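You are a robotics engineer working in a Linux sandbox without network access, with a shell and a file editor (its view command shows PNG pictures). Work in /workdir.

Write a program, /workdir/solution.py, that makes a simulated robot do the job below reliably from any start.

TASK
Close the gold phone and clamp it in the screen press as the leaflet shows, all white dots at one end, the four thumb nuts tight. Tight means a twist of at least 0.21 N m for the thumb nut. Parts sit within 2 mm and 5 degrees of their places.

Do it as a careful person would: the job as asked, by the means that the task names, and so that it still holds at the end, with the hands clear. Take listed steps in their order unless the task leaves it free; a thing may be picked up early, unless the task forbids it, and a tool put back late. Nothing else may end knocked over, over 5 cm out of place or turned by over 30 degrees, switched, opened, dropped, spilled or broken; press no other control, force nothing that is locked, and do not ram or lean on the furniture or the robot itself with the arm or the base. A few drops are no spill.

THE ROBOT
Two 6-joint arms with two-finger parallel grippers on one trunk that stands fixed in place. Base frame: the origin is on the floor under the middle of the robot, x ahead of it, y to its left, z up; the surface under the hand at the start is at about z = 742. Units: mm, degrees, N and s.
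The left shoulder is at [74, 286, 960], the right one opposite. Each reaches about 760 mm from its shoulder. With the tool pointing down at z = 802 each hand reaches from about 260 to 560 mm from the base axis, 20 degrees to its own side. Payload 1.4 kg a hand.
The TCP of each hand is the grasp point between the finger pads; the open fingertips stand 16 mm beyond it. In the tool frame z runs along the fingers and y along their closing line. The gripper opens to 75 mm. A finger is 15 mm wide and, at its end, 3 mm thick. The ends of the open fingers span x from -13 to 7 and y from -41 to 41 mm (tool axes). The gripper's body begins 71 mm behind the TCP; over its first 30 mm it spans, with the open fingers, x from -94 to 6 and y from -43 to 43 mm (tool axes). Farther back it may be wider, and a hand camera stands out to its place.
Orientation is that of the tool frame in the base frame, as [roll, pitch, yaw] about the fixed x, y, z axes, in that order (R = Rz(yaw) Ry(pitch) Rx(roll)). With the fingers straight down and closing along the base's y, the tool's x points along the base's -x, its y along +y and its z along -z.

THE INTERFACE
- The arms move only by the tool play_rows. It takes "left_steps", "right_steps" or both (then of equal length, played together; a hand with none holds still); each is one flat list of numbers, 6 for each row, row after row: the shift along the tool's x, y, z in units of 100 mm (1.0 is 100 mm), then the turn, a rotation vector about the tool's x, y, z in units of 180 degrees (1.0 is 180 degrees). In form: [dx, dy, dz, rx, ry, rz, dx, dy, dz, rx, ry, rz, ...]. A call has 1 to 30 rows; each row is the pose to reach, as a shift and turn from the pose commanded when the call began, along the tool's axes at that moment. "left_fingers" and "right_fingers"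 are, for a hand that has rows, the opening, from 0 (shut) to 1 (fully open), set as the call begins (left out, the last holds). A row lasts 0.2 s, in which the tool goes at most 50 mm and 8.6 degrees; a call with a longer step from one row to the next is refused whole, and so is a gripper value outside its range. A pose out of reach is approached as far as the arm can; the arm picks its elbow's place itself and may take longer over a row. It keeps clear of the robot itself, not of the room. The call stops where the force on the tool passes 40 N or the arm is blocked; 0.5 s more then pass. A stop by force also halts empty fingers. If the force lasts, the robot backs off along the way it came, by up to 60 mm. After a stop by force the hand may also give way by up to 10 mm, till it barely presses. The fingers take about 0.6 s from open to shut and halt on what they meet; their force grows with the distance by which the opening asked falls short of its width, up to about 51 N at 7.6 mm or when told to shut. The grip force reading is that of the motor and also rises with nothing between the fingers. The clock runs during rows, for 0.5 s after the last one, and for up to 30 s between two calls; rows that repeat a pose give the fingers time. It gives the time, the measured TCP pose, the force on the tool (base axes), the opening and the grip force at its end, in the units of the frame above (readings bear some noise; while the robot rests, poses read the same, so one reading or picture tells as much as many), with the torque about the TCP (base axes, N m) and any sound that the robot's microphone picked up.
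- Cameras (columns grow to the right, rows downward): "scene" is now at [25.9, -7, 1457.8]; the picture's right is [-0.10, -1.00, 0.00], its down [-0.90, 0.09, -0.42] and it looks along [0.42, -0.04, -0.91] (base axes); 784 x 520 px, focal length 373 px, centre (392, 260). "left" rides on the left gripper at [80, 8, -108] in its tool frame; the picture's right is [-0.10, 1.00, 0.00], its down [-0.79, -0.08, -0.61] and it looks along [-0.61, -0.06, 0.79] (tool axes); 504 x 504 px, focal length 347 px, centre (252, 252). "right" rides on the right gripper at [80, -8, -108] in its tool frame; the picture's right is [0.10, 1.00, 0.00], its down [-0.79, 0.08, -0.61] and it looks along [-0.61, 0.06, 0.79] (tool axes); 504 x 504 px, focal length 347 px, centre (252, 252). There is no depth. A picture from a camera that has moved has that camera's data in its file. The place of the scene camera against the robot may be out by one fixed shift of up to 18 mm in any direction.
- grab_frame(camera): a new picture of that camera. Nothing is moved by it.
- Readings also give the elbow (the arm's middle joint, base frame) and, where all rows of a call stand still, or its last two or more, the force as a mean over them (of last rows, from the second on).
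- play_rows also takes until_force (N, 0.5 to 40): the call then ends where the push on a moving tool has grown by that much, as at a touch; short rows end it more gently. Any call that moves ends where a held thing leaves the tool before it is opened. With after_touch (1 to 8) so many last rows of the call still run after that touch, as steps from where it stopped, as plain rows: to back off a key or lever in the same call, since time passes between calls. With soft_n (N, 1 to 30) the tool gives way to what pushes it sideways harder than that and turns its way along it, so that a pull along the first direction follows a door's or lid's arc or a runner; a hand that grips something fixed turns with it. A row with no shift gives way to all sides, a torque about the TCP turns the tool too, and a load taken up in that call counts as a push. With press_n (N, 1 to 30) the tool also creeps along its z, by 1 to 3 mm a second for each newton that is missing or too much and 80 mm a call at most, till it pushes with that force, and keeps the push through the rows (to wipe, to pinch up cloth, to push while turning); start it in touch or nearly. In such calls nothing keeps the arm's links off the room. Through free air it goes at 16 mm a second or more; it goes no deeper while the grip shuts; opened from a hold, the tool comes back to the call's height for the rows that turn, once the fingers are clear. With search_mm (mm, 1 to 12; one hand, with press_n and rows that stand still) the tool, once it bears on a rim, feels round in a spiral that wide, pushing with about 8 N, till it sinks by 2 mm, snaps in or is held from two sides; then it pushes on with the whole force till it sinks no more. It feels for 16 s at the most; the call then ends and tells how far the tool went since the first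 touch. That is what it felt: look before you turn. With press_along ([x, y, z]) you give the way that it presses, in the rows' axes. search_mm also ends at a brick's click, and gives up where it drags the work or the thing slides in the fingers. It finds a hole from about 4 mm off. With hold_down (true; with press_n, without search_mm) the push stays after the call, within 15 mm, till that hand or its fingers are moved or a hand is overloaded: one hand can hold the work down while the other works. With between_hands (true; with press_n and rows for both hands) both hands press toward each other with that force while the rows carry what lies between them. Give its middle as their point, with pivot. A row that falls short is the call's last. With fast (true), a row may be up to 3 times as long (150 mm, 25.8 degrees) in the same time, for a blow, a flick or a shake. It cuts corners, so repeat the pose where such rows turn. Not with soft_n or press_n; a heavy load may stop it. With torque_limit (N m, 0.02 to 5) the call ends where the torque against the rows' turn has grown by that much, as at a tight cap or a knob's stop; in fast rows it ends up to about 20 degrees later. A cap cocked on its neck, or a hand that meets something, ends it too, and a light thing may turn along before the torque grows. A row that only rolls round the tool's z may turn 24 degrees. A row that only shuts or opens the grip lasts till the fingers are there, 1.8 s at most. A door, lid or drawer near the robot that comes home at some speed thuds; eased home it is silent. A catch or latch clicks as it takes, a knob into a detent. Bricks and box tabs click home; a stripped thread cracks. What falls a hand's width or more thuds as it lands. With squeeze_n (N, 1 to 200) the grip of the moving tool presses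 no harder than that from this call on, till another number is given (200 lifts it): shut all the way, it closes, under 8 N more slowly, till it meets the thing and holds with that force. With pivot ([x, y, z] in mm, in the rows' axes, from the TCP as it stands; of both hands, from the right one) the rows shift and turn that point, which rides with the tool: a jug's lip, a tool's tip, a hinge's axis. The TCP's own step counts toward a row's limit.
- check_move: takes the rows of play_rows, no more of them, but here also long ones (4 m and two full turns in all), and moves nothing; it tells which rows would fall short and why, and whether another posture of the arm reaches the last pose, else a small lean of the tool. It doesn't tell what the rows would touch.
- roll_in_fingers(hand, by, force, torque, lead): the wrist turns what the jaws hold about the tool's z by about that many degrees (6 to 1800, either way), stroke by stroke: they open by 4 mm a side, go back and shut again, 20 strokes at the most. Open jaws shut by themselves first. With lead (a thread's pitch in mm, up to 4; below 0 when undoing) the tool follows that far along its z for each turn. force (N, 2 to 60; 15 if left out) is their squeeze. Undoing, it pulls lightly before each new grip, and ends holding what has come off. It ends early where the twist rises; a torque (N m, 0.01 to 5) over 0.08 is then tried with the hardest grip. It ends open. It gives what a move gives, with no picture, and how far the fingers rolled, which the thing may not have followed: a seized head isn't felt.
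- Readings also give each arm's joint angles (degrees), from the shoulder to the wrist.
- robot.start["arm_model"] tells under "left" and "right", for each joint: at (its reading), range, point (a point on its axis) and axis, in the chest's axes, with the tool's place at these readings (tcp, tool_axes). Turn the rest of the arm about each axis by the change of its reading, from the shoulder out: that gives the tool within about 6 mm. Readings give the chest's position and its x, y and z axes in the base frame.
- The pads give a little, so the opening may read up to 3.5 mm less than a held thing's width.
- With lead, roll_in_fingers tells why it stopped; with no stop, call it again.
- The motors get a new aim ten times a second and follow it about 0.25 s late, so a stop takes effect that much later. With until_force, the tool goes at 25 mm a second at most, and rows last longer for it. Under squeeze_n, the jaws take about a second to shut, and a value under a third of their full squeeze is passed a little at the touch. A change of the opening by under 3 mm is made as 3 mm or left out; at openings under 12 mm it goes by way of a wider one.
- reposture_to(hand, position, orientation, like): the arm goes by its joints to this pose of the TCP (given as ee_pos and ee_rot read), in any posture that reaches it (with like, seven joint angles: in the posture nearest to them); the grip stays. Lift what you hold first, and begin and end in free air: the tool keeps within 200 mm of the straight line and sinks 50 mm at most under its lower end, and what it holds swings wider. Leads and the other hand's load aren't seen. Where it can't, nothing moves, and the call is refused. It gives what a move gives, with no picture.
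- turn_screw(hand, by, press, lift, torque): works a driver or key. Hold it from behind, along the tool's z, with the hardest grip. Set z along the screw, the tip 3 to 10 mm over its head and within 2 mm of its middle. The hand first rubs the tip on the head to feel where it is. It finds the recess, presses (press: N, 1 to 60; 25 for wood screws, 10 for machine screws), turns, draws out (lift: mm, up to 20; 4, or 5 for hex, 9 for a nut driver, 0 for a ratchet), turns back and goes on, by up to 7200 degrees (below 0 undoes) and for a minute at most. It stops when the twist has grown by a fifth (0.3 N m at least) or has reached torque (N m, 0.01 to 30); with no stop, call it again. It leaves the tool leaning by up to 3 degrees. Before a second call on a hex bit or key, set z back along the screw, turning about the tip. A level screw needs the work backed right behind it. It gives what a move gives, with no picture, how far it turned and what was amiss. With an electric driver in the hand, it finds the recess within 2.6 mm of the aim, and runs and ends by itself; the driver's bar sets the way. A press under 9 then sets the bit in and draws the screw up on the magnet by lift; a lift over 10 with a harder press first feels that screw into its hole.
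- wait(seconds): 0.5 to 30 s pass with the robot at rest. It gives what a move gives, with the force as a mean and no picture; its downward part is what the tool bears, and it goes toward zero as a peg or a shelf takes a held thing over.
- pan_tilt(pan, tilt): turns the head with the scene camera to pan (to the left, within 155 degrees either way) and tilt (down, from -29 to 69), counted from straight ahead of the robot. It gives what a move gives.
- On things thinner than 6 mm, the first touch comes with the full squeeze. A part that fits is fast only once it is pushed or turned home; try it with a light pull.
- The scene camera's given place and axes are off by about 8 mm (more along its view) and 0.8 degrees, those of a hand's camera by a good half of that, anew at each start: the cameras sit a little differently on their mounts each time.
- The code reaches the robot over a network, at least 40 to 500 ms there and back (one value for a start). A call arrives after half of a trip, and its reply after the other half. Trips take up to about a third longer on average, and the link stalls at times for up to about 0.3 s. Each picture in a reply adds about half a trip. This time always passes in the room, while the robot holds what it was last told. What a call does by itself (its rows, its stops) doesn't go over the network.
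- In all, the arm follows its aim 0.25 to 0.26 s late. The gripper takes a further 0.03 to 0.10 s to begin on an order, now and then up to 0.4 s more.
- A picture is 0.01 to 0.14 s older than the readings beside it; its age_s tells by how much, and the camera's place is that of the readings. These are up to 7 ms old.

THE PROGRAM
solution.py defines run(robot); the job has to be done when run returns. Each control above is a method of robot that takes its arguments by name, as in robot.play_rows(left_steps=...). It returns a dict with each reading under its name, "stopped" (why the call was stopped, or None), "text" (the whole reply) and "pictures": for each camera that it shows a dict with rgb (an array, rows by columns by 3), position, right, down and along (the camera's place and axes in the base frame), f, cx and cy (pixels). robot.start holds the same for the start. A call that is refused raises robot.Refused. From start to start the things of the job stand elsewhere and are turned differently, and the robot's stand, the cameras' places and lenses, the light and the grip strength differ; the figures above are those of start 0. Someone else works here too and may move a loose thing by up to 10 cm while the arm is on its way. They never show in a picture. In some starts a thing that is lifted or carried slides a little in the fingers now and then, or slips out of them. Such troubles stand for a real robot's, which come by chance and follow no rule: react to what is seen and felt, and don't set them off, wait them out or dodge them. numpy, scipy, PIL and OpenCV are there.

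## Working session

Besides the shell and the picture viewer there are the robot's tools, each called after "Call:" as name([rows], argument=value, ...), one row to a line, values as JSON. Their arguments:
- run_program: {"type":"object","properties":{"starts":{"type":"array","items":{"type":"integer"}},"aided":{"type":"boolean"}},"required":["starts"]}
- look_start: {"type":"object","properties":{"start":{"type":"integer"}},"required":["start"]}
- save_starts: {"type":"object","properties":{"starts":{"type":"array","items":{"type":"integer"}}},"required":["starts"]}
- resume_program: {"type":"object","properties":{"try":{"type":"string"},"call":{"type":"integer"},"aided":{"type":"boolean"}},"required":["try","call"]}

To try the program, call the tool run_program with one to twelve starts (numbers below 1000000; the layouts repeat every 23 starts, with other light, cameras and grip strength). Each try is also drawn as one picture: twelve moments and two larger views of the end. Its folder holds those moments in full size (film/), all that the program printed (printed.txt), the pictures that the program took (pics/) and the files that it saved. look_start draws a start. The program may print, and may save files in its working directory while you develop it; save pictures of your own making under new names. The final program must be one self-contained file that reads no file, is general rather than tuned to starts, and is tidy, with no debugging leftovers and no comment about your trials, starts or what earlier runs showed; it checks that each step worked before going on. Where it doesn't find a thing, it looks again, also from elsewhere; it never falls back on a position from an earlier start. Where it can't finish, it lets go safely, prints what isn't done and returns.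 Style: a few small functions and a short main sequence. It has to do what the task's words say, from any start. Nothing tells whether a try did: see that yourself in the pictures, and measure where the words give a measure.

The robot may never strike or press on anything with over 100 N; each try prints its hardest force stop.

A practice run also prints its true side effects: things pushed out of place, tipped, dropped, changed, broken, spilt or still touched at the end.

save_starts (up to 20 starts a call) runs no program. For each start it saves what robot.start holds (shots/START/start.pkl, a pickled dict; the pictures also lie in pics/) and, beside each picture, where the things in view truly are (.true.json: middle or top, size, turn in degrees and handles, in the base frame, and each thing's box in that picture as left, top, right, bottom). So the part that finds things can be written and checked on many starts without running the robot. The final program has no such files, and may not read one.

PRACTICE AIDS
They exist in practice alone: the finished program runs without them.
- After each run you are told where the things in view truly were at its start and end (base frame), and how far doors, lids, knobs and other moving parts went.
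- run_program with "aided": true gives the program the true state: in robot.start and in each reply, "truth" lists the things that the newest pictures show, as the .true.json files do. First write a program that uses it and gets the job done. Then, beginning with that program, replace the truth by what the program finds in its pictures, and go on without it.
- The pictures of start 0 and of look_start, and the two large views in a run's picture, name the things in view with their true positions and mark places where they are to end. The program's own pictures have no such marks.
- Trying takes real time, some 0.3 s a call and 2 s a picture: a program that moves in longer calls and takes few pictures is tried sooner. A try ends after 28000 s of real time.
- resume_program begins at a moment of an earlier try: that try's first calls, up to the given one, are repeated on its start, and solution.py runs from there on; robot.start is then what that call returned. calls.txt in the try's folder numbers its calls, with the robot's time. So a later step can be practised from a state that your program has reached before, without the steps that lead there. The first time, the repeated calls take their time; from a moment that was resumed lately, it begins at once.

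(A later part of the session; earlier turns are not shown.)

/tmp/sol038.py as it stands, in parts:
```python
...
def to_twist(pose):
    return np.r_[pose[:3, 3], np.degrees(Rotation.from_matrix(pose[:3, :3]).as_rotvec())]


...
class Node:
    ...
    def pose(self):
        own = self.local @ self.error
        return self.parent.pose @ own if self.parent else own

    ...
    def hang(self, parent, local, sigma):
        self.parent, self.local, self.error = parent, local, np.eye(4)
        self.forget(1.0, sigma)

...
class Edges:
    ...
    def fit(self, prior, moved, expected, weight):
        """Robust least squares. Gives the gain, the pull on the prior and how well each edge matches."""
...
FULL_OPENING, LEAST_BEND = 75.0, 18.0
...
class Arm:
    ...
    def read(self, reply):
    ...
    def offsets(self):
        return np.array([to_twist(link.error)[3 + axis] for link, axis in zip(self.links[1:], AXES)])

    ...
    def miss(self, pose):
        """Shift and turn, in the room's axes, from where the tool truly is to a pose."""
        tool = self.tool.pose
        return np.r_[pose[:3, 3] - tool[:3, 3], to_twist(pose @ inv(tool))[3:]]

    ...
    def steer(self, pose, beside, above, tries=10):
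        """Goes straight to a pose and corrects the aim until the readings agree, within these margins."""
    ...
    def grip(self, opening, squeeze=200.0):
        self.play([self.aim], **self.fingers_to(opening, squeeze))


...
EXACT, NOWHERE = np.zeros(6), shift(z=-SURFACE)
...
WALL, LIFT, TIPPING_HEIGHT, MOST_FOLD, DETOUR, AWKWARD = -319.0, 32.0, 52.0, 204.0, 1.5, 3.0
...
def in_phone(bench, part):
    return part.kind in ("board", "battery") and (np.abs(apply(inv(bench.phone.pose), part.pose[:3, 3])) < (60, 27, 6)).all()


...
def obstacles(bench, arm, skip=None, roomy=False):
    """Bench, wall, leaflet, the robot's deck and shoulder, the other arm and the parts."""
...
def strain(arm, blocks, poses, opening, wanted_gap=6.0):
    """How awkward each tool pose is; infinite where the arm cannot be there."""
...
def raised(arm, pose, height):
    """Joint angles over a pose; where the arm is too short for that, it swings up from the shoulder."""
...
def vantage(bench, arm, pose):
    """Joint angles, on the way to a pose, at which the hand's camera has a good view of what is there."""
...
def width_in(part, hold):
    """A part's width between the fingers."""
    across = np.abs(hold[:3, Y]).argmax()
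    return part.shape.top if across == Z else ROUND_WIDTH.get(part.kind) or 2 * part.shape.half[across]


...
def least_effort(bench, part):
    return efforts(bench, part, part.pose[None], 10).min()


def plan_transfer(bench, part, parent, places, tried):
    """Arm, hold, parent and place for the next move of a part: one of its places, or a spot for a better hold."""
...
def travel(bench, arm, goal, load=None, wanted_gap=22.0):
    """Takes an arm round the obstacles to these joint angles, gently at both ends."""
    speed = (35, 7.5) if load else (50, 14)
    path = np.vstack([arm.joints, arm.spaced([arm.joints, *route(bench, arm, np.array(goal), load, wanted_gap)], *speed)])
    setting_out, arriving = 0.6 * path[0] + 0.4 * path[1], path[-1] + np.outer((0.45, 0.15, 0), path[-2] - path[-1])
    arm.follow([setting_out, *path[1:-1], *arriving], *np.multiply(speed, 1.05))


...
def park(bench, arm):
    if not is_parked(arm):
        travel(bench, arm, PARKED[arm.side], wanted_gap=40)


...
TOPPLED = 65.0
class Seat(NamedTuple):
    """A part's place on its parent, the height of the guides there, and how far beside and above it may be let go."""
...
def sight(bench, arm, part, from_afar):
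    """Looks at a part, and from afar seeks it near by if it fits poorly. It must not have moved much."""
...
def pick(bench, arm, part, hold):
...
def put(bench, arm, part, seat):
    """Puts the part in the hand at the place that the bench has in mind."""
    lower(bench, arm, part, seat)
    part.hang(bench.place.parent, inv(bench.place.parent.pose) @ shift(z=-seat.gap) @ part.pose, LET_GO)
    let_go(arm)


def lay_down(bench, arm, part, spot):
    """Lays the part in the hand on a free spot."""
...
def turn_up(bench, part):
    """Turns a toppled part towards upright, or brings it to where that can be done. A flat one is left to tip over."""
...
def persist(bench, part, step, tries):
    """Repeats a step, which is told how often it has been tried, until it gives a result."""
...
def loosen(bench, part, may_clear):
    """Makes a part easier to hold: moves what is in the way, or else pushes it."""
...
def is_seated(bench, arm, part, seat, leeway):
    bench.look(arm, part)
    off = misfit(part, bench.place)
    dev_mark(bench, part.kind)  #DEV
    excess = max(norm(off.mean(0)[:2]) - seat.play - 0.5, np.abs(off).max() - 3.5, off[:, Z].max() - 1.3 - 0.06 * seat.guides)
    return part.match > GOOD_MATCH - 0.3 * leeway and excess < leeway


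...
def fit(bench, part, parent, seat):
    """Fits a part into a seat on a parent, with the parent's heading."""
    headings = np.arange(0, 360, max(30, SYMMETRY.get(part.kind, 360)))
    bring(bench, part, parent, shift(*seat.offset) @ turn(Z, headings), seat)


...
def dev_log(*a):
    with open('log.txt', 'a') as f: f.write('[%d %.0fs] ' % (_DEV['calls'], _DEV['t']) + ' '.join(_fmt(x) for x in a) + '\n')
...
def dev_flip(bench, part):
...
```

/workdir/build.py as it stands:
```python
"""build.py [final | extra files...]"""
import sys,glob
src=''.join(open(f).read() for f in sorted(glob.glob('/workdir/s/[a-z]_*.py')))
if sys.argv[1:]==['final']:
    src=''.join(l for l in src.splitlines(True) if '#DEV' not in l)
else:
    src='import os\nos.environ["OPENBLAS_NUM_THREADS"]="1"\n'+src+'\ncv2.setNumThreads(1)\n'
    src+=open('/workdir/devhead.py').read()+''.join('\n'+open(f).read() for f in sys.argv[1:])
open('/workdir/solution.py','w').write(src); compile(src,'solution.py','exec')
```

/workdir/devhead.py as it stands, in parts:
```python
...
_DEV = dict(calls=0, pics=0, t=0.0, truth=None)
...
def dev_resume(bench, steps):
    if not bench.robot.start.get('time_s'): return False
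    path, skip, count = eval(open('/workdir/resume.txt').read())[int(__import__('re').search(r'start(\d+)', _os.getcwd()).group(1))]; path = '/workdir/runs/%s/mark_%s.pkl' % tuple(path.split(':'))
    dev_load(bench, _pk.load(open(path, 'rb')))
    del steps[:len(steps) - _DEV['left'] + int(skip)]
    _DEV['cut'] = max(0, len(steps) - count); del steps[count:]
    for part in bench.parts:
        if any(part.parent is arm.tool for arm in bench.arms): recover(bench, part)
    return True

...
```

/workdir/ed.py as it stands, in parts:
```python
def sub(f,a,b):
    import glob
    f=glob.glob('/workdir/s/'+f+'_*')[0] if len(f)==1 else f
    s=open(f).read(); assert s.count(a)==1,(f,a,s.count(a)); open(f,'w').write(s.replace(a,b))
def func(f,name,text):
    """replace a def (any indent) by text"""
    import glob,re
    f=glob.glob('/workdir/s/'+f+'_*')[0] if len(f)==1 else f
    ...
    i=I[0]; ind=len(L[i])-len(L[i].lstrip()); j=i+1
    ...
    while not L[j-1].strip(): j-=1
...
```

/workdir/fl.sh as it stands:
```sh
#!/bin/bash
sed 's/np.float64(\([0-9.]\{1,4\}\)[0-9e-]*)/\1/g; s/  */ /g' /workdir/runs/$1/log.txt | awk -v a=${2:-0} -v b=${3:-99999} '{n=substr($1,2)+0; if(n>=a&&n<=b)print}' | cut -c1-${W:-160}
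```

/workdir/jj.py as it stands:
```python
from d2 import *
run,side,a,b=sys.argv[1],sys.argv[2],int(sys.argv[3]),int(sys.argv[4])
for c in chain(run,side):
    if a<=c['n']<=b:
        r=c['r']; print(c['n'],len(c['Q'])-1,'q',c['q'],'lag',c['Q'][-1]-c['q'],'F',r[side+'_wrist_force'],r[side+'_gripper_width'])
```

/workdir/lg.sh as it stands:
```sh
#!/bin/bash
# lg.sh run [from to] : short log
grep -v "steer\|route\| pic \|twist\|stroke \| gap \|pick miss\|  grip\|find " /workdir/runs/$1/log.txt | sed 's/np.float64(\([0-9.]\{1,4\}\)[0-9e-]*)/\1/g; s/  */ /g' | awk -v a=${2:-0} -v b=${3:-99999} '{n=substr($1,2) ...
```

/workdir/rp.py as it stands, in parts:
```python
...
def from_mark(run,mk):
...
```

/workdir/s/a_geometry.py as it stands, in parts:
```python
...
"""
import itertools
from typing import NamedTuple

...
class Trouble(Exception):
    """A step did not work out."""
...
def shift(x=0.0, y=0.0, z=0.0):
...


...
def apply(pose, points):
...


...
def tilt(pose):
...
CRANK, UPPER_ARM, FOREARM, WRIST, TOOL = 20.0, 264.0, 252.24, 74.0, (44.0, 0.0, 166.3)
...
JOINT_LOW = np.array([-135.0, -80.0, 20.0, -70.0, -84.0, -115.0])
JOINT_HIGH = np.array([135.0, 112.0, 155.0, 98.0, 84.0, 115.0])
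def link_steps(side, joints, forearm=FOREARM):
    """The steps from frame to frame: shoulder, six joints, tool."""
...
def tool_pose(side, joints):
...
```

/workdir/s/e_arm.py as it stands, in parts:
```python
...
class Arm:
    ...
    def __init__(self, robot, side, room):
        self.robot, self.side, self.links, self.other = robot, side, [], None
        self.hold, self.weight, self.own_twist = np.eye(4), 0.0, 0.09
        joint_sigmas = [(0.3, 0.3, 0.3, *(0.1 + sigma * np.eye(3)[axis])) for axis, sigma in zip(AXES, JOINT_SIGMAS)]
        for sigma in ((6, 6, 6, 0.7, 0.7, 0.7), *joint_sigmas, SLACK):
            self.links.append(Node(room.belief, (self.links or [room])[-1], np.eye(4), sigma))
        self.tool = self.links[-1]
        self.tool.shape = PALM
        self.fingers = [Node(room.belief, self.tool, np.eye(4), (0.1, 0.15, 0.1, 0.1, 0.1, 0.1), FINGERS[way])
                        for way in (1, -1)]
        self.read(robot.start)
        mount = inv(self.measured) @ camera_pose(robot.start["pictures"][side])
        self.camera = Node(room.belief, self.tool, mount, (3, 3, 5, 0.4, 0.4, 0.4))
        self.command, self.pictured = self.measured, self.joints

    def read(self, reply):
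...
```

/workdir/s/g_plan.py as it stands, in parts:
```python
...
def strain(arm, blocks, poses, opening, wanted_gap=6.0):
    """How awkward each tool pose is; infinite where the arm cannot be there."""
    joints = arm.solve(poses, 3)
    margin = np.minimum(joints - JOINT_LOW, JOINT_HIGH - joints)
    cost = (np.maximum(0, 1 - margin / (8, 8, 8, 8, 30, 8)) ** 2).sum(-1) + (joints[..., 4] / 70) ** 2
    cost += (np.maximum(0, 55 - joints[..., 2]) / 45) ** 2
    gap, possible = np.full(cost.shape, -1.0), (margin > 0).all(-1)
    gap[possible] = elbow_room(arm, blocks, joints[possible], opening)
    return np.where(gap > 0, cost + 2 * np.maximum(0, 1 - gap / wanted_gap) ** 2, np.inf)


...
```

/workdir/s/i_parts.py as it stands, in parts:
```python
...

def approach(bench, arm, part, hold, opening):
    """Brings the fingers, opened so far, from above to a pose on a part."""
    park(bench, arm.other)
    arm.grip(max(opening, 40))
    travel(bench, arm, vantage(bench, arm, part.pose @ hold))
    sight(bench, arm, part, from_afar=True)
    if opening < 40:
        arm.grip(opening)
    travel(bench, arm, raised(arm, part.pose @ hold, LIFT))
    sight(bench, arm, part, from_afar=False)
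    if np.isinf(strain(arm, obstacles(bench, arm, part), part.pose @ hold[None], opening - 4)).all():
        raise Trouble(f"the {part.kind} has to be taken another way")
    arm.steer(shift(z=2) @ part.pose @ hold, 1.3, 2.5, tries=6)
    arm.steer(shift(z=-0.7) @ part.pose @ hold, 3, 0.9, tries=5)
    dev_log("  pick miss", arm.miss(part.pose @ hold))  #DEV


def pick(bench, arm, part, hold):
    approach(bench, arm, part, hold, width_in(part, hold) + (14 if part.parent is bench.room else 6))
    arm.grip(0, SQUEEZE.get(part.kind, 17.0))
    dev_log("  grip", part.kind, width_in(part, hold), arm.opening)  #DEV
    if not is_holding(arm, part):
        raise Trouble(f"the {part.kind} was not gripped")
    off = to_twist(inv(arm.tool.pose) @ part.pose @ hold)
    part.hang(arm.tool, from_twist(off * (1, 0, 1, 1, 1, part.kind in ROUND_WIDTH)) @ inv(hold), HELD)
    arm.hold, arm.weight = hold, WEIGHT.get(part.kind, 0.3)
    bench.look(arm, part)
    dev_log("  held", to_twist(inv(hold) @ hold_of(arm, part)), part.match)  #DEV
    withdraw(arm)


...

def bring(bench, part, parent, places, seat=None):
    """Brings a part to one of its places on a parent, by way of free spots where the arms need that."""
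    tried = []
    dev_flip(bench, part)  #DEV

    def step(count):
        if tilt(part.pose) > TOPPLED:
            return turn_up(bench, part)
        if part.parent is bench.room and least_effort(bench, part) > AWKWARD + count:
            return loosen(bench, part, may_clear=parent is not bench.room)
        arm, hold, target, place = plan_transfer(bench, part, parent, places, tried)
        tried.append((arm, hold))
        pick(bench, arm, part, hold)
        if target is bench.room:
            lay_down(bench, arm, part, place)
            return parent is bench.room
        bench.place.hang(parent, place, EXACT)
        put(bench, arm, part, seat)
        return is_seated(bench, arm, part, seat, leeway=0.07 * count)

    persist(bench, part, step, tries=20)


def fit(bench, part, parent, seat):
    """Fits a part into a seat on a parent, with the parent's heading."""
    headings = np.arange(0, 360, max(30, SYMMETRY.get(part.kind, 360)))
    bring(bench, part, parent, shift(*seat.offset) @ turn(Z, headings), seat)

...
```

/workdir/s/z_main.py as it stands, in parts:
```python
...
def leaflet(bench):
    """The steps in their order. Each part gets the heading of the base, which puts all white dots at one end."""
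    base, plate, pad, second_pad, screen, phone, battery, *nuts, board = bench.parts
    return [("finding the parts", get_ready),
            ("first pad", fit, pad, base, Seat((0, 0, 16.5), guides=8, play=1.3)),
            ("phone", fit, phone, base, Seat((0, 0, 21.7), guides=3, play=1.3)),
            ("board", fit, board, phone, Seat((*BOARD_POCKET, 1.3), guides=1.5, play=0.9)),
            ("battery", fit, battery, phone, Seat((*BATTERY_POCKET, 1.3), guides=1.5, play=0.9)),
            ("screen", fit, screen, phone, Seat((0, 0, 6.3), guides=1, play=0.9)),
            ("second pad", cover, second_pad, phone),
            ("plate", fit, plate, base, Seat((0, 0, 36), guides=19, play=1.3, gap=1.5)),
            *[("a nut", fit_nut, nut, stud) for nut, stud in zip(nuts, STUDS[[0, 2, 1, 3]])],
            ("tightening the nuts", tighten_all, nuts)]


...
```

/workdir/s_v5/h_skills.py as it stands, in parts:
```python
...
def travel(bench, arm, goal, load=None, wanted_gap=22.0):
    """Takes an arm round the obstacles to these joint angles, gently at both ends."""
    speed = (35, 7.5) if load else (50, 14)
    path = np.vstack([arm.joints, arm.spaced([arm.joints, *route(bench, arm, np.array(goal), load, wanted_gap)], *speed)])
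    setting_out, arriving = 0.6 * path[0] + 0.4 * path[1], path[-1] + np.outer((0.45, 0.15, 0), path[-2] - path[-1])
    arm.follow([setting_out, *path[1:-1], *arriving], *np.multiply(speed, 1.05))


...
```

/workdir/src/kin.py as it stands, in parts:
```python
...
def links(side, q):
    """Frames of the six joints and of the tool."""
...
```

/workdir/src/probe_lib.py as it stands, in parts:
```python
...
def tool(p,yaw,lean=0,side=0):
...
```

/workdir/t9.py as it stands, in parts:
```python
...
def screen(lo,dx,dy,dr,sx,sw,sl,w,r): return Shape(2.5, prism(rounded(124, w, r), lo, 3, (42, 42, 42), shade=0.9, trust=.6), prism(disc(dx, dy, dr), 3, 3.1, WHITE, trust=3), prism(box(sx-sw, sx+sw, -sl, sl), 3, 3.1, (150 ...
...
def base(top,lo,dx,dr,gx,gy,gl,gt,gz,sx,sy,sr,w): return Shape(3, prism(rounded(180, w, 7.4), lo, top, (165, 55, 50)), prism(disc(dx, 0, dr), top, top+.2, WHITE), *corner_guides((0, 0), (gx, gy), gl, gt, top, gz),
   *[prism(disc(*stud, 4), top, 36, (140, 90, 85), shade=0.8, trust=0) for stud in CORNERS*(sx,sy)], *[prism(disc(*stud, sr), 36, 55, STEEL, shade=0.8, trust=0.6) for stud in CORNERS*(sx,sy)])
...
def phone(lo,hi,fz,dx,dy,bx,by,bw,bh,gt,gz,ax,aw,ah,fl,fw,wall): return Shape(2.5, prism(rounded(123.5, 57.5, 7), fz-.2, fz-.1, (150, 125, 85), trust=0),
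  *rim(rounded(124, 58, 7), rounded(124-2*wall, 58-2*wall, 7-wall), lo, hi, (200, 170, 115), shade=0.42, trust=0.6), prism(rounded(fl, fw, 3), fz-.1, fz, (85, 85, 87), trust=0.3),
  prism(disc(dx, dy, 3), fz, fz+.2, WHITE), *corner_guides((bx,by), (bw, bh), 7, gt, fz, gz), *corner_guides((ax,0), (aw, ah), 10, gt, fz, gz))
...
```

```bash
cd /workdir && python3 - <<'E' 2>&1 | tail -30
from rp import *
for mk in (29,57,110,186,205,212,220,246,268,290,400,568):
    b=from_mark('038_start59',mk); a=b.arms[1]
    print(mk,a.offsets.round(1),to_twist(a.links[0].error).round(1),'tool',to_twist(a.tool.error).round(1),'cam',to_twist(a.camera.error).round(1),'base',b.base.pose[:2,3].round(1))
E
W=175 ./fl.sh 038_start59 0 110 | grep " pic \|second\|plan " | head -32
```

```text
29 [ 0.4 -1.2  1.3 -8.   0.6  1. ] [-25.2  -9.1  -0.5  -0.2  -0.8   0.2] tool [-0.4  0.5 -0.6  0.2 -0.1  0. ] cam [ 1.7 -1.8  5.1  0.1 -0.6  0.1] base [470.4 201.3]
57 [ 0.4 -1.3  1.3 -8.   0.6  1. ] [-25.3  -9.2  -0.8  -0.2  -0.7   0.2] tool [-0.4  0.5 -0.6  0.2 -0.1  0. ] cam [ 1.7 -1.8  5.1  0.1 -0.6  0.1] base [470.3 201.1]
110 [ 0.  -0.3  0.5 -8.2  1.6  0.2] [-32.7  -8.6   1.5   0.6  -0.   -0. ] tool [-2.2 -2.6  0.2 -0.1 -0.1 -0.2] cam [ 1.3 -1.4  5.2  0.3 -0.4  0.1] base [470.5 201.5]
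186 [ 0.  -0.3  0.5 -8.2  1.6  0.2] [-33.   -8.5   1.4   0.6  -0.   -0. ] tool [-2.1 -2.6  0.2 -0.1 -0.1 -0.2] cam [ 1.3 -1.4  5.2  0.3 -0.4  0.1] base [470.7 201.5]
205 [-0.  -0.1  0.5 -8.2  1.6  0.2] [-33.   -8.1   1.2   0.8  -0.2  -0. ] tool [ 3.1  1.7 -1.4  0.   0.  -0. ] cam [ 1.3 -1.4  5.2  0.3 -0.4  0.1] base [471.3 201.3]
212 [-0.  -0.1  0.6 -8.2  1.6  0.1] [-32.9  -7.9   0.9   0.9  -0.2  -0. ] tool [12.5  1.6  7.9 -0.8  2.6 -0.9] cam [ 1.2 -1.3  5.2  0.3 -0.4  0.1] base [477.1 205.3]
220 [-0.  -0.1  0.6 -8.2  1.6  0.1] [-33.3  -7.8   1.    0.9  -0.2  -0. ] tool [11.9 -3.3  8.1 -0.1  2.  -0.6] cam [ 1.2 -1.3  5.3  0.3 -0.4  0.2] base [476.7 203.9]
246 [-0.1 -0.1  0.6 -8.2  1.6  0.1] [-33.4  -7.7   1.    0.9  -0.2  -0. ] tool [ 2.5 -2.5  3.9 -0.6  0.3 -0.4] cam [ 1.2 -1.3  5.3  0.3 -0.4  0.2] base [469.2 202.3]
268 [-0.1 -0.1  0.6 -8.2  1.6  0.1] [-33.7  -7.9   1.2   0.9  -0.2  -0. ] tool [-0.9 -0.4  1.4  0.1  0.3  0. ] cam [ 1.2 -1.3  5.4  0.3 -0.4  0.2] base [473. 204.]
290 [-0.1  0.1  0.5 -8.3  1.5  0.1] [-34.1  -7.7   1.6   1.   -0.2  -0.1] tool [-0.1 -0.1  0.6 -0.   0.1  0. ] cam [ 1.2 -1.3  5.4  0.3 -0.4  0.2] base [471.6 201.3]
400 [-0.1  0.4  0.4 -8.4  1.5  0.1] [-34.6  -8.    2.5   1.   -0.3  -0.1] tool [ 0.2 -0.4 -0.   0.  -0.  -0. ] cam [ 1.2 -1.2  5.6  0.4 -0.4  0.2] base [471. 201.]
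568 [ 0.   1.1 -0.1 -8.4  1.4  0.1] [-35.4  -9.4   4.    1.   -0.5  -0.1] tool [ 0.7  0.1 -0.1 -0.1 -0.1 -0.1] cam [ 1.2 -1.1  5.8  0.4 -0.4  0.2] base [470.7 200.6]
[5 8s] pic 1 mat:0.98/19 base:0.94/130 plate:1.00/92 pad:1.00/64 pad:1.00/22 scree:0.90/33 phone:0.69/109 batte:0.98/67 nut:1.00/28 nut:0.99/26 nut:1.00/32 nut:0.99/28 board:0
[8 29s] pic 2 mat:1.00/16 robot:0.68/49 robot:0.53/43 base:0.97/210 plate:0.99/99 pad:1.00/164 pad:1.00/135 phone:0.97/135 batte:0.99/135 nut:0.98/77 nut:1.00/77 board:0.97/18
[11 33s] pic 3 mat:1.00/9 robot:0.94/44 robot:0.77/37 base:0.95/265 pad:1.00/64 scree:0.84/58 phone:0.92/131 batte:0.97/22 nut:1.00/74 nut:1.00/71 board:0.97/151
[13 35s] pic 4 mat:1.00/8 robot:0.78/48 robot:0.66/41 base:0.94/265 pad:1.00/63 scree:0.94/30 phone:0.90/218 batte:0.97/19 nut:1.00/74 nut:1.00/38 board:0.98/151
[16 39s] pic 5 mat:0.99/16 robot:0.70/48 robot:0.66/44 base:0.95/175 plate:0.91/126 pad:0.98/157 pad:0.92/133 phone:0.94/76 batte:1.00/143 nut:1.00/75 nut:1.00/72 board:0.97/1
[20 47s] pic 6 mat:0.71/10 robot:0.96/47 robot:0.71/50 base:0.99/141 plate:1.00/159 pad:1.00/138 pad:1.00/110 batte:1.00/151 nut:1.00/58 nut:1.00/76 board:0.94/178
[23 52s] pic 7 mat:0.57/13 robot:0.93/34 robot:0.81/45 base:0.98/279 plate:1.00/137 pad:0.97/117 pad:0.95/35 scree:0.95/16 phone:0.55/94 batte:0.99/143 nut:0.96/47 nut:0.92/39
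[26 56s] pic 8 mat:1.00/7 robot:0.93/53 robot:0.79/40 base:0.94/273 plate:0.90/86 pad:1.00/152 phone:0.99/65 batte:1.00/129 nut:0.99/24 board:0.97/186
[29 61s] pic 9 mat:0.60/8 robot:0.94/42 robot:0.72/43 base:0.97/313 pad:1.00/65 scree:0.89/71 phone:0.74/181 batte:1.00/9 nut:0.97/48 nut:1.00/69 board:0.97/168
[29 61s] plan pad left direct off -2 az 180 lean 8 0.01 0.03 0.04 [-42. 34. 100. 38. 1. 23.] [-13. 45. 75. 51. -3. -2.]
[32 65s] pic 10 mat:1.00/8 robot:0.94/40 robot:0.75/55 base:0.93/98 pad:1.00/146 scree:0.79/20 phone:0.98/79 batte:0.99/34 nut:0.98/38 nut:0.91/22 board:0.97/195
[34 68s] pic 11 mat:1.00/5 robot:0.78/40 robot:0.80/51 base:0.77/19 pad:1.00/137 pad:1.00/8 batte:1.00/8 nut:1.00/53 nut:0.98/34 board:0.96/181
[38 74s] pic 12 robot:0.37/31 robot:0.93/34 base:0.64/8 pad:0.99/121 pad:1.00/9 batte:1.00/29 nut:0.96/34 board:0.94/156
[41 79s] pic 13 robot:0.82/39 robot:0.97/34 base:0.90/152 pad:0.94/106 phone:0.95/51 nut:1.00/76 board:0.99/6
[43 82s] pic 14 robot:0.71/35 robot:0.73/39 base:0.88/162 pad:0.95/104 phone:0.80/11 nut:1.00/50
[54 94s] pic 15 robot:0.53/42 robot:0.54/40 base:0.88/184 pad:0.93/96 nut:0.83/13
[57 97s] pic 16 robot:0.86/51 robot:0.77/51 base:0.93/205 pad:0.99/120 phone:0.90/14 nut:1.00/62
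[57 97s] plan phone right via off -44 az 180 lean 48 1.54 0.03 4.60 [ 32. 76. 34. 32. -13. -12.] [47. 43. 99. 10. 32. 36.]
[61 108s] pic 17 mat:1.00/10 robot:0.76/55 robot:0.71/51 base:0.93/137 pad:0.90/44 scree:0.72/90 phone:0.90/240 nut:1.00/12 nut:0.94/78
[63 111s] pic 18 robot:0.68/55 robot:0.77/54 base:0.81/78 pad:0.94/28 scree:0.79/59 phone:0.90/189 nut:0.90/44
[71 121s] pic 19 robot:0.91/43 robot:0.89/40 base:0.55/67 pad:0.85/9 scree:0.49/44 phone:0.45/89 nut:0.29/60
[71 121s] pic 19 robot:0.93/43 robot:0.92/39 base:0.75/73 pad:0.86/12 scree:0.52/46 phone:0.61/89 nut:0.59/60
[71 121s] second look [0.44, 0.54] [0.61, 0.74]
[74 127s] pic 20 mat:0.00/10 robot:0.97/40 robot:0.98/45 base:0.00/67 pad:0.00/7 scree:0.14/9 phone:0.71/128 nut:0.06/69 nut:0.09/72 board:0.00/29
[74 127s] pic 20 mat:0.45/10 robot:1.00/38 robot:0.98/44 base:0.89/63 scree:0.44/41 phone:0.77/124 nut:0.71/69 nut:0.47/39 nut:0.44/62 board:0.96/12
[74 127s] second look [0.71, 0.00] [0.77, 0.88]
[77 131s] pic 21 mat:0.05/11 robot:0.82/40 robot:0.98/42 base:0.00/78 pad:0.09/11 scree:0.00/24 phone:0.71/112 nut:0.16/50 nut:0.00/47 nut:0.03/49 board:0.01/38
[77 131s] pic 21 mat:0.76/8 robot:0.99/41 robot:0.98/43 base:0.93/74 pad:0.90/13 scree:0.07/18 phone:0.73/120 nut:0.82/52 nut:0.89/39 board:0.90/46
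[77 131s] second look [0.71, 0.00] [0.73, 0.92]
[79 135s] plan phone left direct off -18 az 180 lean 8 0.23 0.03 0.55 [-40. 57. 55. 61. -8. -41.] [-13. 41. 81. 50. -3. -1.]
[83 143s] pic 22 mat:0.86/19 robot:0.89/38 robot:0.80/46 base:0.85/120 pad:0.88/27 scree:0.77/67 phone:0.95/336 nut:0.97/77 nut:1.00/72 nut:0.95/76 board:0.97/203
[85 147s] pic 23 mat:0.88/6 robot:0.96/42 robot:0.76/41 base:0.84/39 phone:0.98/317 nut:1.00/63 nut:0.99/73 nut:0.90/74 board:0.96/177
```

```bash
cd /workdir && grep -h "TEXT" runs/038_start63/log.txt | cut -c1-300 | tail -3; python3 jj.py 038_start63 left 927 931 | cut -c1-140; cp -r s s_v6; python3 - <<'E'
from ed import *
sub('e','''        self.command, self.pictured = self.measured, self.joints
''','''        self.command, self.pictured, self.adrift = self.measured, self.joints, False
''')
func('e','steps','''
    def lost_reach(self, joints):
        """Near full stretch, the errors of the joints cost some reach."""
        stretch = 1 / np.sin(np.radians(np.maximum(joints[..., 2], LEAST_BEND) / 2))
        return 0.0073 * (stretch * self.offsets[1:4].sum()) ** 2

    def steps(self, joints):
        return link_steps(self.side, joints, FOREARM - self.lost_reach(joints))
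''')
func('e','play','''
    def arrive(self, reply, command):
        """Takes in the reply to a move. After a stop, the robot's aim is only roughly known."""
        self.read(reply)
        self.command, self.adrift = command, bool(reply["stopped"]) or "out of reach" in reply["text"]
        if self.adrift:
            self.other.read(reply)
            self.command, self.other.command = self.measured, self.other.measured
            why = reply["stopped"] or "out of reach"
            raise (Bump if "force" in why or "blocked" in why else Trouble)(f"the {self.side} arm: {why}")

    def renew_aim(self):
        """Sends the arm to where it is, which makes its aim known again."""
        reply = self.robot.wait(seconds=1)
        self.read(reply)
        self.command = self.measured
        position, orientation, like = (reply[f"{self.side}_{name}"] for name in ("ee_pos", "ee_rot", "joint angles"))
        with contextlib.suppress(self.robot.Refused):
            reply = self.robot.reposture_to(hand=self.side, position=position, orientation=orientation, like=like)
            self.arrive(reply, self.command)

    def play(self, path, **options):
        """Plays joint angles as rows."""
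        poses = tool_pose(self.side, np.clip(path, JOINT_LOW - 3, JOINT_HIGH + 2))
        for first in range(0, len(poses), 30):
            part = poses[first:first + 30]
            rows = np.array([to_twist(step) for step in inv(self.command) @ part]) / np.repeat((100, 180), 3)
            self.arrive(self.robot.play_rows(**{self.side + "_steps": rows.ravel().tolist()}, **options), part[-1])
''')
sub('a','import itertools\n','import contextlib\nimport itertools\n')
sub('h','''    speed = (35, 7.5) if load else (50, 14)
''','''    if arm.adrift:
        arm.renew_aim()
    speed = (35, 7.5) if load else (50, 14)
''')
sub('g','''    cost += (np.maximum(0, 55 - joints[..., 2]) / 45) ** 2
''','''    cost += (np.maximum(0, 55 - joints[..., 2]) / 45) ** 2 + (arm.lost_reach(joints) / 5) ** 2
''')
func('i','approach','''
def approach(bench, arm, part, hold, opening):
    """Brings the fingers, opened so far, from above to a pose on a part."""
    def check(from_afar):
        sight(bench, arm, part, from_afar)
        if np.isinf(strain(arm, obstacles(bench, arm, part), part.pose @ hold[None], opening - 4)).all():
            raise Trouble(f"the {part.kind} has to be taken another way")

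    park(bench, arm.other)
    arm.grip(max(opening, 40))
    travel(bench, arm, vantage(bench, arm, part.pose @ hold))
    check(from_afar=True)
    if opening < 40:
        arm.grip(opening)
    travel(bench, arm, raised(arm, part.pose @ hold, LIFT))
    check(from_afar=False)
    arm.steer(shift(z=2) @ part.pose @ hold, 1.3, 2.5, tries=6)
    arm.steer(shift(z=-0.7) @ part.pose @ hold, 3, 0.9, tries=5)
    dev_log("  pick miss", arm.miss(part.pose @ hold))  #DEV
''')
sub('i','''    approach(bench, arm, part, hold, width_in(part, hold) + (14 if part.parent is bench.room else 6))
''','''    hemmed_in = part.parent is not bench.room or in_phone(bench, part)
    approach(bench, arm, part, hold, width_in(part, hold) + (6 if hemmed_in else 14))
''')
func('i','bring','''
def bring(bench, part, parent, places, seat=None):
    """Brings a part to one of its places on a parent, by way of free spots where the arms need that."""
    tried, bearable = [], AWKWARD
    dev_flip(bench, part)  #DEV

    def step(count):
        nonlocal bearable
        if tilt(part.pose) > TOPPLED:
            return turn_up(bench, part)
        if part.parent is bench.room and least_effort(bench, part) > bearable:
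            bearable += 1
            return loosen(bench, part, may_clear=parent is not bench.room)
        bearable -= 1
        arm, hold, target, place = plan_transfer(bench, part, parent, places, tried)
        tried.append((arm, hold))
        pick(bench, arm, part, hold)
        bearable = AWKWARD
        if target is bench.room:
            lay_down(bench, arm, part, place)
            return parent is bench.room
        bench.place.hang(parent, place, EXACT)
        put(bench, arm, part, seat)
        return is_seated(bench, arm, part, seat, leeway=0.07 * count)

    persist(bench, part, step, tries=20)
''')
func('i','cover','''
def close_phone(bench, screen, phone):
    """Fits the screen. As it hides the phone, it goes by where the open phone was seen in the press."""
    seat = Seat((0, 0, 6.3), guides=1, play=1.0)
    bring(bench, screen, bench.base, inv(bench.base.pose) @ phone.pose @ shift(*seat.offset)[None], seat)


def cover(bench, pad, screen):
    """Lays a pad on the screen, midway between the screen's middle and that of the press."""
    x, y, _ = apply(inv(bench.base.pose), screen.pose[:3, 3]) / 2
    fit(bench, pad, bench.base, Seat((x, y, 31), guides=0, play=0.8, gap=1.5))
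''')
sub('z','''("screen", fit, screen, phone, Seat((0, 0, 6.3), guides=1, play=0.9)),
            ("second pad", cover, second_pad, phone),''','''("screen", close_phone, screen, phone),
            ("second pad", cover, second_pad, screen),''')
E
head -20 s/a_geometry.py
```

```text
[929 1445s] TEXT left hand out of reach, approached as far as the arm can: row 1 (row 1: the arm can't take that pose from this posture; short by 0.0 mm and 3.0 degrees)
927 1 q [ -15.4    55.75   48.05   79.25   -5.85 -103.65] lag [ 0.03  0.12 -0.43 -0.24 -0.04  3.38] F [-4.6, 1.9, -2.3] 25.3
928 1 q [ -15.36   55.82   47.92   79.2    -5.8  -102.8 ] lag [-0.    0.08 -0.36 -0.26 -0.1   3.28] F [-4.8, 1.7, -2.0] 25.3
929 5 q [ -15.29   55.75   48.07   79.15   -5.78 -103.03] lag [-0.07 -2.43 -4.61  6.38 -0.    0.22] F [0.9, -0.3, -0.6] 42.3
931 5 q [ -15.37   55.63   46.66   80.36   -5.76 -102.98] lag [ 0.   -3.13 -5.25  7.41 -0.03  0.16] F [5.4, -1.6, -0.5] 48.3
"""Closes the gold phone and clamps it in the screen press.

Shape models are matched to the pictures. One Kalman filter holds the places of the parts and the errors of
the arms and cameras, so that every picture improves both. Units: mm, degrees, N and N m.
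"""
import contextlib
import itertools
from typing import NamedTuple

import cv2
import numpy as np
from numpy.linalg import inv, norm
from scipy import fft
from scipy.linalg import block_diag
from scipy.ndimage import gaussian_filter1d, maximum_filter1d
from scipy.optimize import linprog
from scipy.spatial import ConvexHull
from scipy.spatial.transform import Rotation

X, Y, Z = 0, 1, 2
```

```bash
cd /workdir && python3 - <<'E'
from ed import *
sub('i','guides=1, play=1.0)','guides=1, play=0.9)')
sub('/workdir/devhead.py','''    del steps[:len(steps) - _DEV['left'] + int(skip)]
''','''    del steps[:len(steps) - _DEV['left'] + int(skip)]
    for arm in bench.arms: arm.adrift = arm.side in (bench.robot._r.start.get('stopped') or '')
''')
E
grep "MARK battery" runs/038_start60/log.txt; echo "{59:('038_start59:186',1,1),60:('038_start60:228',0,2),65:('038_start65:123',0,1)}" > resume.txt; grep -n "MARK" runs/038_start60/log.txt | head -7; python3 build.py
```

```text
[196 351s] MARK battery
54:[28 64s] MARK calibrated
91:[58 110s] MARK pad
147:[106 196s] MARK phone
201:[151 271s] MARK board
255:[196 351s] MARK battery
297:[228 411s] MARK trouble
381:[294 509s] MARK screen
```

Call:
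resume_program(try="038_start65", call=123, aided=true)

```text
start 65: the program ran to its end; ended at 297 s after 62 calls; force stops 0; side effects: none; picture: runs/040_start65/film.png
truly, at the start (base frame, mm): screen press base middle [463.0, 196.0, 770.0], turned 143.0 degrees; pressing pad middle [208.0, 180.0, 744.0], turned -47.0 degrees; open gold phone middle [594.0, 116.0, 745.0], turned 44.0 degrees; small logic board middle [506.0, -94.0, 744.0], turned 79.0 degrees; narrow silver battery middle [434.0, -26.0, 744.0], turned 161.0 degrees; small phone screen middle [643.0, 54.0, 751.0], turned 45.0 degrees; pressing pad middle [360.0, 80.0, 744.0], turned -173.0 degrees; press plate middle [341.0, 330.0, 756.0], turned 49.0 degrees; thumb nut middle [457.0, 30.0, 749.0], turned -124.0 degrees; thumb nut middle [503.0, 2.0, 749.0], turned -143.0 degrees; thumb nut middle [578.0, -22.0, 749.0], turned 152.0 degrees; thumb nut middle [249.0, 240.0, 749.0], turned -109.0 degrees; tablet battery middle [255.0, 445.0, 745.0], turned -45.0 degrees; tablet main board middle [152.0, 400.0, 751.0], turned -45.0 degrees; press leaflet middle [581.0, 404.0, 873.0], turned -44.0 degrees; tablet battery middle [198.0, 502.0, 745.0], turned -45.0 degrees
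truly, at the end (base frame, mm): screen press base middle [463.0, 196.0, 770.0], turned 143.0 degrees; pressing pad middle [208.0, 180.0, 744.0], turned -47.0 degrees; open gold phone middle [462.0, 196.0, 766.0], turned 142.0 degrees; small logic board middle [495.0, 174.0, 766.0], turned 142.0 degrees; narrow silver battery middle [434.0, -26.0, 744.0], turned 161.0 degrees; small phone screen middle [643.0, 54.0, 751.0], turned 45.0 degrees; pressing pad middle [463.0, 196.0, 760.0], turned 142.0 degrees; press plate middle [341.0, 330.0, 756.0], turned 49.0 degrees; thumb nut middle [457.0, 30.0, 749.0], turned -124.0 degrees; thumb nut middle [503.0, 2.0, 749.0], turned -143.0 degrees; thumb nut middle [578.0, -22.0, 749.0], turned 152.0 degrees; thumb nut middle [249.0, 240.0, 749.0], turned -109.0 degrees; tablet main board middle [152.0, 400.0, 751.0], turned -45.0 degrees; tablet battery middle [255.0, 445.0, 745.0], turned -45.0 degrees; tablet battery middle [198.0, 502.0, 745.0], turned -45.0 degrees; open tablet middle [57.0, 608.0, 755.0], turned -45.0 degrees
```

Call:
resume_program(try="038_start59", call=186, aided=true)

```text
start 59: the program ran to its end; ended at 470 s after 128 calls; force stops 0; side effects: none; picture: runs/041_start59/film.png
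truly, at the start (base frame, mm): screen press base middle [469.0, 211.0, 770.0], turned -13.0 degrees; pressing pad middle [203.0, 186.0, 744.0], turned -44.0 degrees; open gold phone middle [596.0, 106.0, 745.0], turned 49.0 degrees; small logic board middle [387.0, 96.0, 744.0], turned 94.0 degrees; narrow silver battery middle [298.0, 188.0, 744.0], turned 137.0 degrees; small phone screen middle [647.0, 46.0, 751.0], turned 45.0 degrees; pressing pad middle [325.0, 85.0, 744.0], turned -66.0 degrees; press plate middle [325.0, 339.0, 756.0], turned 47.0 degrees; thumb nut middle [532.0, 18.0, 749.0], turned 9.0 degrees; thumb nut middle [439.0, 56.0, 749.0], turned -54.0 degrees; thumb nut middle [521.0, -163.0, 747.0], turned 107.0 degrees; thumb nut middle [240.0, 247.0, 749.0], turned 143.0 degrees; tablet battery middle [255.0, 445.0, 745.0], turned -45.0 degrees; tablet main board middle [152.0, 400.0, 751.0], turned -45.0 degrees; tablet battery middle [198.0, 502.0, 745.0], turned -45.0 degrees; press leaflet middle [674.0, 342.0, 873.0], turned -45.0 degrees
truly, at the end (base frame, mm): screen press base middle [469.0, 211.0, 770.0], turned -13.0 degrees; pressing pad middle [203.0, 186.0, 744.0], turned -44.0 degrees; open gold phone middle [469.0, 212.0, 766.0], turned -13.0 degrees; small phone screen middle [470.0, 212.0, 771.0], turned -13.0 degrees; pressing pad middle [469.0, 212.0, 760.0], turned -13.0 degrees; press plate middle [325.0, 339.0, 756.0], turned 47.0 degrees; thumb nut middle [532.0, 18.0, 749.0], turned 9.0 degrees; thumb nut middle [439.0, 56.0, 749.0], turned -54.0 degrees; thumb nut middle [521.0, -163.0, 747.0], turned 107.0 degrees; thumb nut middle [240.0, 247.0, 749.0], turned 143.0 degrees; tablet main board middle [152.0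, 400.0, 751.0], turned -45.0 degrees; tablet battery middle [255.0, 445.0, 745.0], turned -45.0 degrees; tablet battery middle [198.0, 502.0, 745.0], turned -45.0 degrees; open tablet middle [57.0, 608.0, 755.0], turned -45.0 degrees; tablet speaker middle [-67.0, 527.0, 745.0], turned -45.0 degrees; tablet leaflet middle [218.0, 770.0, 873.0], turned -45.0 degrees
```

Call:
resume_program(try="038_start60", call=228, aided=true)

```text
start 60: the program ran to its end; ended at 832 s after 246 calls; force stops 0; side effects: none; picture: runs/042_start60/film.png
truly, at the start (base frame, mm): screen press base middle [479.0, 247.0, 770.0], turned -44.0 degrees; pressing pad middle [230.0, 230.0, 744.0], turned -45.0 degrees; open gold phone middle [623.0, 148.0, 745.0], turned 52.0 degrees; small logic board middle [600.0, -56.0, 744.0], turned 128.0 degrees; narrow silver battery middle [520.0, -47.0, 744.0], turned 68.0 degrees; small phone screen middle [681.0, 86.0, 751.0], turned 46.0 degrees; pressing pad middle [363.0, 138.0, 744.0], turned -64.0 degrees; press plate middle [367.0, 374.0, 756.0], turned 44.0 degrees; thumb nut middle [490.0, 42.0, 749.0], turned 110.0 degrees; thumb nut middle [537.0, 92.0, 749.0], turned -32.0 degrees; thumb nut middle [565.0, 41.0, 749.0], turned 112.0 degrees; thumb nut middle [288.0, 266.0, 749.0], turned -170.0 degrees; tablet main board middle [187.0, 435.0, 751.0], turned -45.0 degrees; tablet battery middle [290.0, 481.0, 745.0], turned -45.0 degrees; tablet battery middle [233.0, 537.0, 745.0], turned -45.0 degrees; press leaflet middle [711.0, 348.0, 873.0], turned -46.0 degrees
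truly, at the end (base frame, mm): screen press base middle [479.0, 247.0, 770.0], turned -44.0 degrees; pressing pad middle [479.0, 247.0, 775.0], turned -44.0 degrees; open gold phone middle [479.0, 247.0, 766.0], turned -44.0 degrees; small phone screen middle [479.0, 247.0, 771.0], turned -44.0 degrees; pressing pad middle [480.0, 247.0, 760.0], turned -44.0 degrees; press plate middle [367.0, 374.0, 756.0], turned 44.0 degrees; thumb nut middle [490.0, 42.0, 749.0], turned 110.0 degrees; thumb nut middle [537.0, 92.0, 749.0], turned -32.0 degrees; thumb nut middle [565.0, 41.0, 749.0], turned 112.0 degrees; thumb nut middle [288.0, 266.0, 749.0], turned -170.0 degrees; tablet main board middle [187.0, 435.0, 751.0], turned -45.0 degrees; tablet battery middle [290.0, 481.0, 745.0], turned -45.0 degrees; tablet battery middle [233.0, 537.0, 745.0], turned -45.0 degrees; antenna block middle [11.0, 520.0, 745.0], turned -45.0 degrees; open tablet middle [92.0, 643.0, 755.0], turned -45.0 degrees; tablet speaker middle [-32.0, 562.0, 745.0], turned -45.0 degrees
Stopped: the pad is not where it was. Not done: second pad
```

```bash
cd /workdir && for r in 040_start65 041_start59 042_start60; do echo == $r; W=120 ./lg.sh $r | grep -v "vantage\|MARK\|held\|swinging" | head -42; done; python3 t38.py 041 042 | tail -2; python3 trk.py 042_start60 280 500 pad
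```

```text
== 040_start65
[130 212s] found board [485.97 190.27 766.08] 144.98 0.75 0.81 1.36 29
[130 212s] plan board left direct off 2 az -0 lean 8 0.33 0.86 1.19 [-17. 49. 65. 55. 5. 19.] [-17. 49. 66. 54. 5. 21.]
[148 244s] found board [485.07 189.8 766.01] 145.98 0.38 0.82 1.41 29
[148 244s] plan board left direct off 2 az -0 lean 8 0.74 0.86 1.60 [-17. 48. 66. 54. 5. 18.] [-17. 49. 66. 54. 5. 21.]
[175 283s] misfit board [ 0.09 0.2 0.29 0.48 -0.45 -0.14] 0.91
[178 286s] misfit board [ 0.13 0.12 0.26 0.3 0.13 -0.47] 0.94
== 041_start59
[186 296s] push screen left -3.11 4.69 1.66 [ 6.84 -47.67 -1.16] [-56.96 26.93 -0. ] 34.37 47.00 [-25. 71. 46. 18. 15. 1
[192 309s] second look [0.52] [0.53]
[201 327s] found screen [611.84 63.89 742. ] 23.58 0.00 0.91 1.69 5
[201 327s] plan screen left direct off -8 az 180 lean 32 1.08 0.03 3.19 [-28. 76. 21. 61. -27. -48.] [-13. 27. 108. 12. 
[204 336s] second look [0.57, 0.94] [0.93, 0.94]
[227 366s] misfit screen [ 1.85 -0.2 1.04 -0.37 -0.16 -0.04] 0.89
[248 389s] misfit screen [ 1.47 0.13 1.21 -0.39 0.05 -0.05] 0.88
[258 399s] misfit screen [ 1.57 0.22 1.16 -0.32 0.04 -0. ] 0.89
[270 412s] misfit screen [ 1.76 -0.17 1.01 -0.58 0.05 -0.01] 0.90
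[270 412s] TROUBLE the screen does not go down
[279 425s] plan screen left direct off -0 az 180 lean 0 0.01 0.03 0.04 [-42. 40. 90. 49. -3. 2.] [-13. 51. 62. 66. -3. -
[304 456s] misfit screen [0.67 0.19 0.15 0.02 0.39 0.02] 0.92
[307 460s] misfit screen [ 1.08 0.19 0.05 0.04 0.31 -0.02] 0.96
== 042_start60
[228 411s] plan screen left direct off -0 az 180 lean 0 0.01 0.03 0.04 [-25. 44. 82. 52. 0. -67.] [-11. 51. 63. 66. 0. 3
[231 415s] second look [0.00, 0.86] [0.00, 0.86]
[231 415s] found screen [441.07 88.05 741.96] 51.43 0.00 1.00 1.88 5
[231 415s] TROUBLE the screen is not where it was
[234 422s] plan screen left direct off -16 az 180 lean 0 0.04 0.03 0.44 [-29. 52. 67. 60. 0. -76.] [-10. 48. 68. 64. 0. 
[254 454s] misfit screen [-0.75 -0.17 0.16 0.17 0.11 0. ] 0.92
[257 458s] misfit screen [-0.1 -0.05 0.12 0.18 0.25 -0.05] 0.94
[257 458s] plan pad left direct off 18 az 180 lean 8 0.13 0.03 0.82 [-30. 25. 121. 41. -2. 18.] [-13. 62. 41. 83. -4. 34
[270 480s] second look [0.44, 0.96] [0.27, 0.90]
[281 495s] second look [0.53, 0.97] [0.53, 0.97]
[281 495s] misfit pad [ 0.58 0.96 1.75 0.17 -0.27 0.2 ] 0.54
[282 495s] second look [0.56, 0.96] [0.56, 0.96]
[284 498s] second look [0.51, 0.95] [0.50, 0.95]
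[284 498s] misfit pad [-0.04 0.29 2.13 -0.03 -0.17 0.2 ] 0.52
[287 502s] second look [0.43, 0.95] [0.42, 0.95]
[287 502s] misfit pad [-0.36 0.18 0.81 0.12 0.24 0.16] 0.43
[287 502s] plan pad left direct off -0 az 180 lean 0 0.21 0.03 0.24 [-11. 50. 62. 68. -0. 37.] [-11. 50. 62. 67. -0. 37.
[290 507s] second look [0.25, 0.92] [0.25, 0.93]
[290 507s] TROUBLE the pad is not where it was
[297 519s] plan pad left direct off -0 az 180 lean 0 0.41 0.03 0.44 [-11. 50. 62. 67. -0. 36.] [-11. 50. 62. 67. -0. 37.
[300 524s] second look [0.10, 0.94] [0.05, 0.93]
[300 524s] TROUBLE the pad is not where it was
[307 536s] plan pad left direct off -0 az 180 lean 0 0.52 0.03 0.64 [-11. 50. 62. 68. -0. 36.] [-11. 50. 62. 67. -0. 37.
[310 541s] second look [0.05, 0.86] [0.05, 0.93]
[310 541s] TROUBLE the pad is not where it was
[317 553s] plan pad left direct off -0 az 180 lean 0 0.52 0.03 0.84 [-11. 50. 62. 67. -0. 37.] [-11. 50. 62. 67. 0. 37.]
[320 559s] second look [0.11, 0.93] [0.10, 0.92]
[320 559s] TROUBLE the pad is not where it was
[327 570s] plan pad left direct off -0 az 180 lean 0 0.52 0.03 1.04 [-11. 50. 62. 67. -0. 37.] [-11. 50. 62. 67. -0. 37.
[330 576s] second look [0.07, 0.94] [0.08, 0.93]
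[330 576s] TROUBLE the pad is not where it was
[337 588s] plan pad left direct off -0 az 180 lean 0 0.52 0.03 1.24 [-11. 50. 62. 68. -0. 37.] [-11. 50. 62. 67. -0. 37.
[340 593s] second look [0.10, 0.93] [0.08, 0.93]
[340 593s] TROUBLE the pad is not where it was
[347 605s] plan pad left direct off -0 az 180 lean 0 0.52 0.03 1.44 [-11. 50. 62. 68. -0. 37.] [-11. 51. 62. 67. -0. 37.
[350 610s] second look [0.10, 0.94] [0.10, 0.93]
[350 610s] TROUBLE the pad is not where it was
[357 622s] plan pad left direct off -0 az 180 lean 0 0.52 0.03 1.64 [-11. 50. 62. 68. -0. 37.] [-11. 51. 62. 67. -0. 37.
[360 628s] second look [0.11, 0.91] [0.31, 0.91]
[360 628s] TROUBLE the pad is not where it was
[367 639s] plan pad left direct off -0 az 180 lean 0 0.52 0.03 1.84 [-11. 52. 60. 69. -0. 37.] [-11. 51. 61. 68. -0. 37.
[370 645s] second look [0.18, 0.91] [0.18, 0.91]
280:pad 1,1,35 y0 t1
```

```bash
cd /workdir && python3 trk.py 041_start59 215 320 screen phone; python3 trk.py 038_start59 100 190 phone; W=150 ./fl.sh 042_start60 268 301 | grep " pic"; python3 zoom.py pad 450 3 042_start60:67 042_start60:69 042_start60:72 2>&1 | tail -2; python3 - <<'E'
from rp import *
b=from_mark('038_start59',186); print(to_twist(inv(b.base.pose)@b.phone.pose))
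b=from_mark('038_start59',110); print(to_twist(inv(b.base.pose)@b.phone.pose))
b=from_mark('041_start59',307); print(to_twist(inv(b.base.pose)@b.phone.pose),to_twist(inv(b.base.pose)@b.screen.pose))
E
```

```text
215:scr -1,1,35 y1 t0 | 217:scr -2,1,32 y0 t0 | 218:scr 0,0,33 y0 t0 | 220:scr -1,1,32 y0 t0 | 221:scr -1,1,31 y0 t0 | 223:scr 1,0,31 y0 t0 | 230:scr -2,1,31 y0 t1 | 238:scr 1,0,32 y0 t0 | 239:scr 0,0,31 y0 t0 | 242:scr 1,1,31 y0 t0 | 272:scr -1,1,59 y0 t0 | 273:scr -110,-153,34 y-31 t0 | 275:scr -113,-155,5 y-32 t0 | 276:scr -113,-155,3 y-32 t0 | 289:scr -114,-155,31 y-32 t0 | 290:scr -3,0,62 y0 t0 | 292:scr 0,0,36 y0 t0 | 301:scr -0,1,29 y0 t0 | 305:scr 1,1,29 y0 t0
100:pho -1,1,28 y0 t1 | 102:pho 1,0,28 y0 t0 | 103:pho -0,1,25 y0 t0
[270 480s] pic 71 robot:0.76/35 robot:0.92/35 base:0.97/92 pad:0.45/104
[270 480s] pic 71 robot:0.78/33 robot:0.93/37 base:0.91/93 pad:0.28/153 scree:0.01/38 phone:0.58/20
[272 483s] pic 72 robot:0.83/25 robot:0.97/37 base:0.98/108 pad:0.72/101 scree:0.97/18 phone:0.96/18
[281 495s] pic 73 robot:0.61/40 robot:0.82/37 base:0.97/122 pad:0.54/102
[281 495s] pic 73 robot:0.61/40 robot:0.82/37 base:0.97/123 pad:0.54/102
[282 495s] pic 74 robot:0.58/40 robot:0.83/37 base:0.97/124 pad:0.57/102
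[282 495s] pic 74 robot:0.58/40 robot:0.83/37 base:0.97/124 pad:0.57/102
[284 498s] pic 75 robot:0.60/39 robot:0.86/38 base:0.95/122 pad:0.52/101
[284 498s] pic 75 robot:0.60/39 robot:0.86/38 base:0.95/122 pad:0.51/101
[287 502s] pic 76 robot:0.77/49 robot:0.77/49 base:0.96/149 pad:0.43/132
[287 502s] pic 76 robot:0.77/49 robot:0.77/49 base:0.95/150 pad:0.43/132
[290 507s] pic 77 mat:0.20/9 robot:0.94/43 robot:0.91/41 base:0.92/221 pad:0.25/129 nut:0.92/26 nut:0.99/47 nut:0.96/25
[290 507s] pic 77 mat:0.34/9 robot:0.94/43 robot:0.86/41 base:0.93/219 pad:0.25/130 nut:0.92/26 nut:1.00/47 nut:0.96/25
[297 519s] pic 78 mat:1.00/18 base:0.92/127 plate:1.00/94 pad:0.80/16 pad:1.00/67 scree:1.00/19 phone:0.92/17 nut:1.00/27 nut:1.00/28 nut:1.00/29 nut:
[297 519s] pic 78 mat:1.00/18 base:0.92/127 plate:1.00/94 pad:0.80/16 pad:1.00/67 scree:1.00/19 phone:0.92/17 nut:1.00/27 nut:1.00/28 nut:1.00/29 nut:
[300 524s] pic 79 mat:0.09/9 robot:0.92/43 robot:0.92/41 base:0.95/210 pad:0.11/144 phone:0.08/46 nut:0.87/19 nut:0.85/40 nut:0.91/37
[300 524s] pic 79 mat:0.12/9 robot:0.92/43 robot:0.93/41 base:0.94/209 pad:0.05/129 nut:0.85/18 nut:0.88/37 nut:0.91/39
[-0.48  0.47 21.89 -0.06 -0.15  0.02]
[-0.19  0.41 22.17  0.07 -0.01 -0.09]
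[ 1.11  0.5  21.93 -0.04 -0.14 -0.1 ] [ 0.58  0.67 28.25 -0.01  0.16  0.  ]
```

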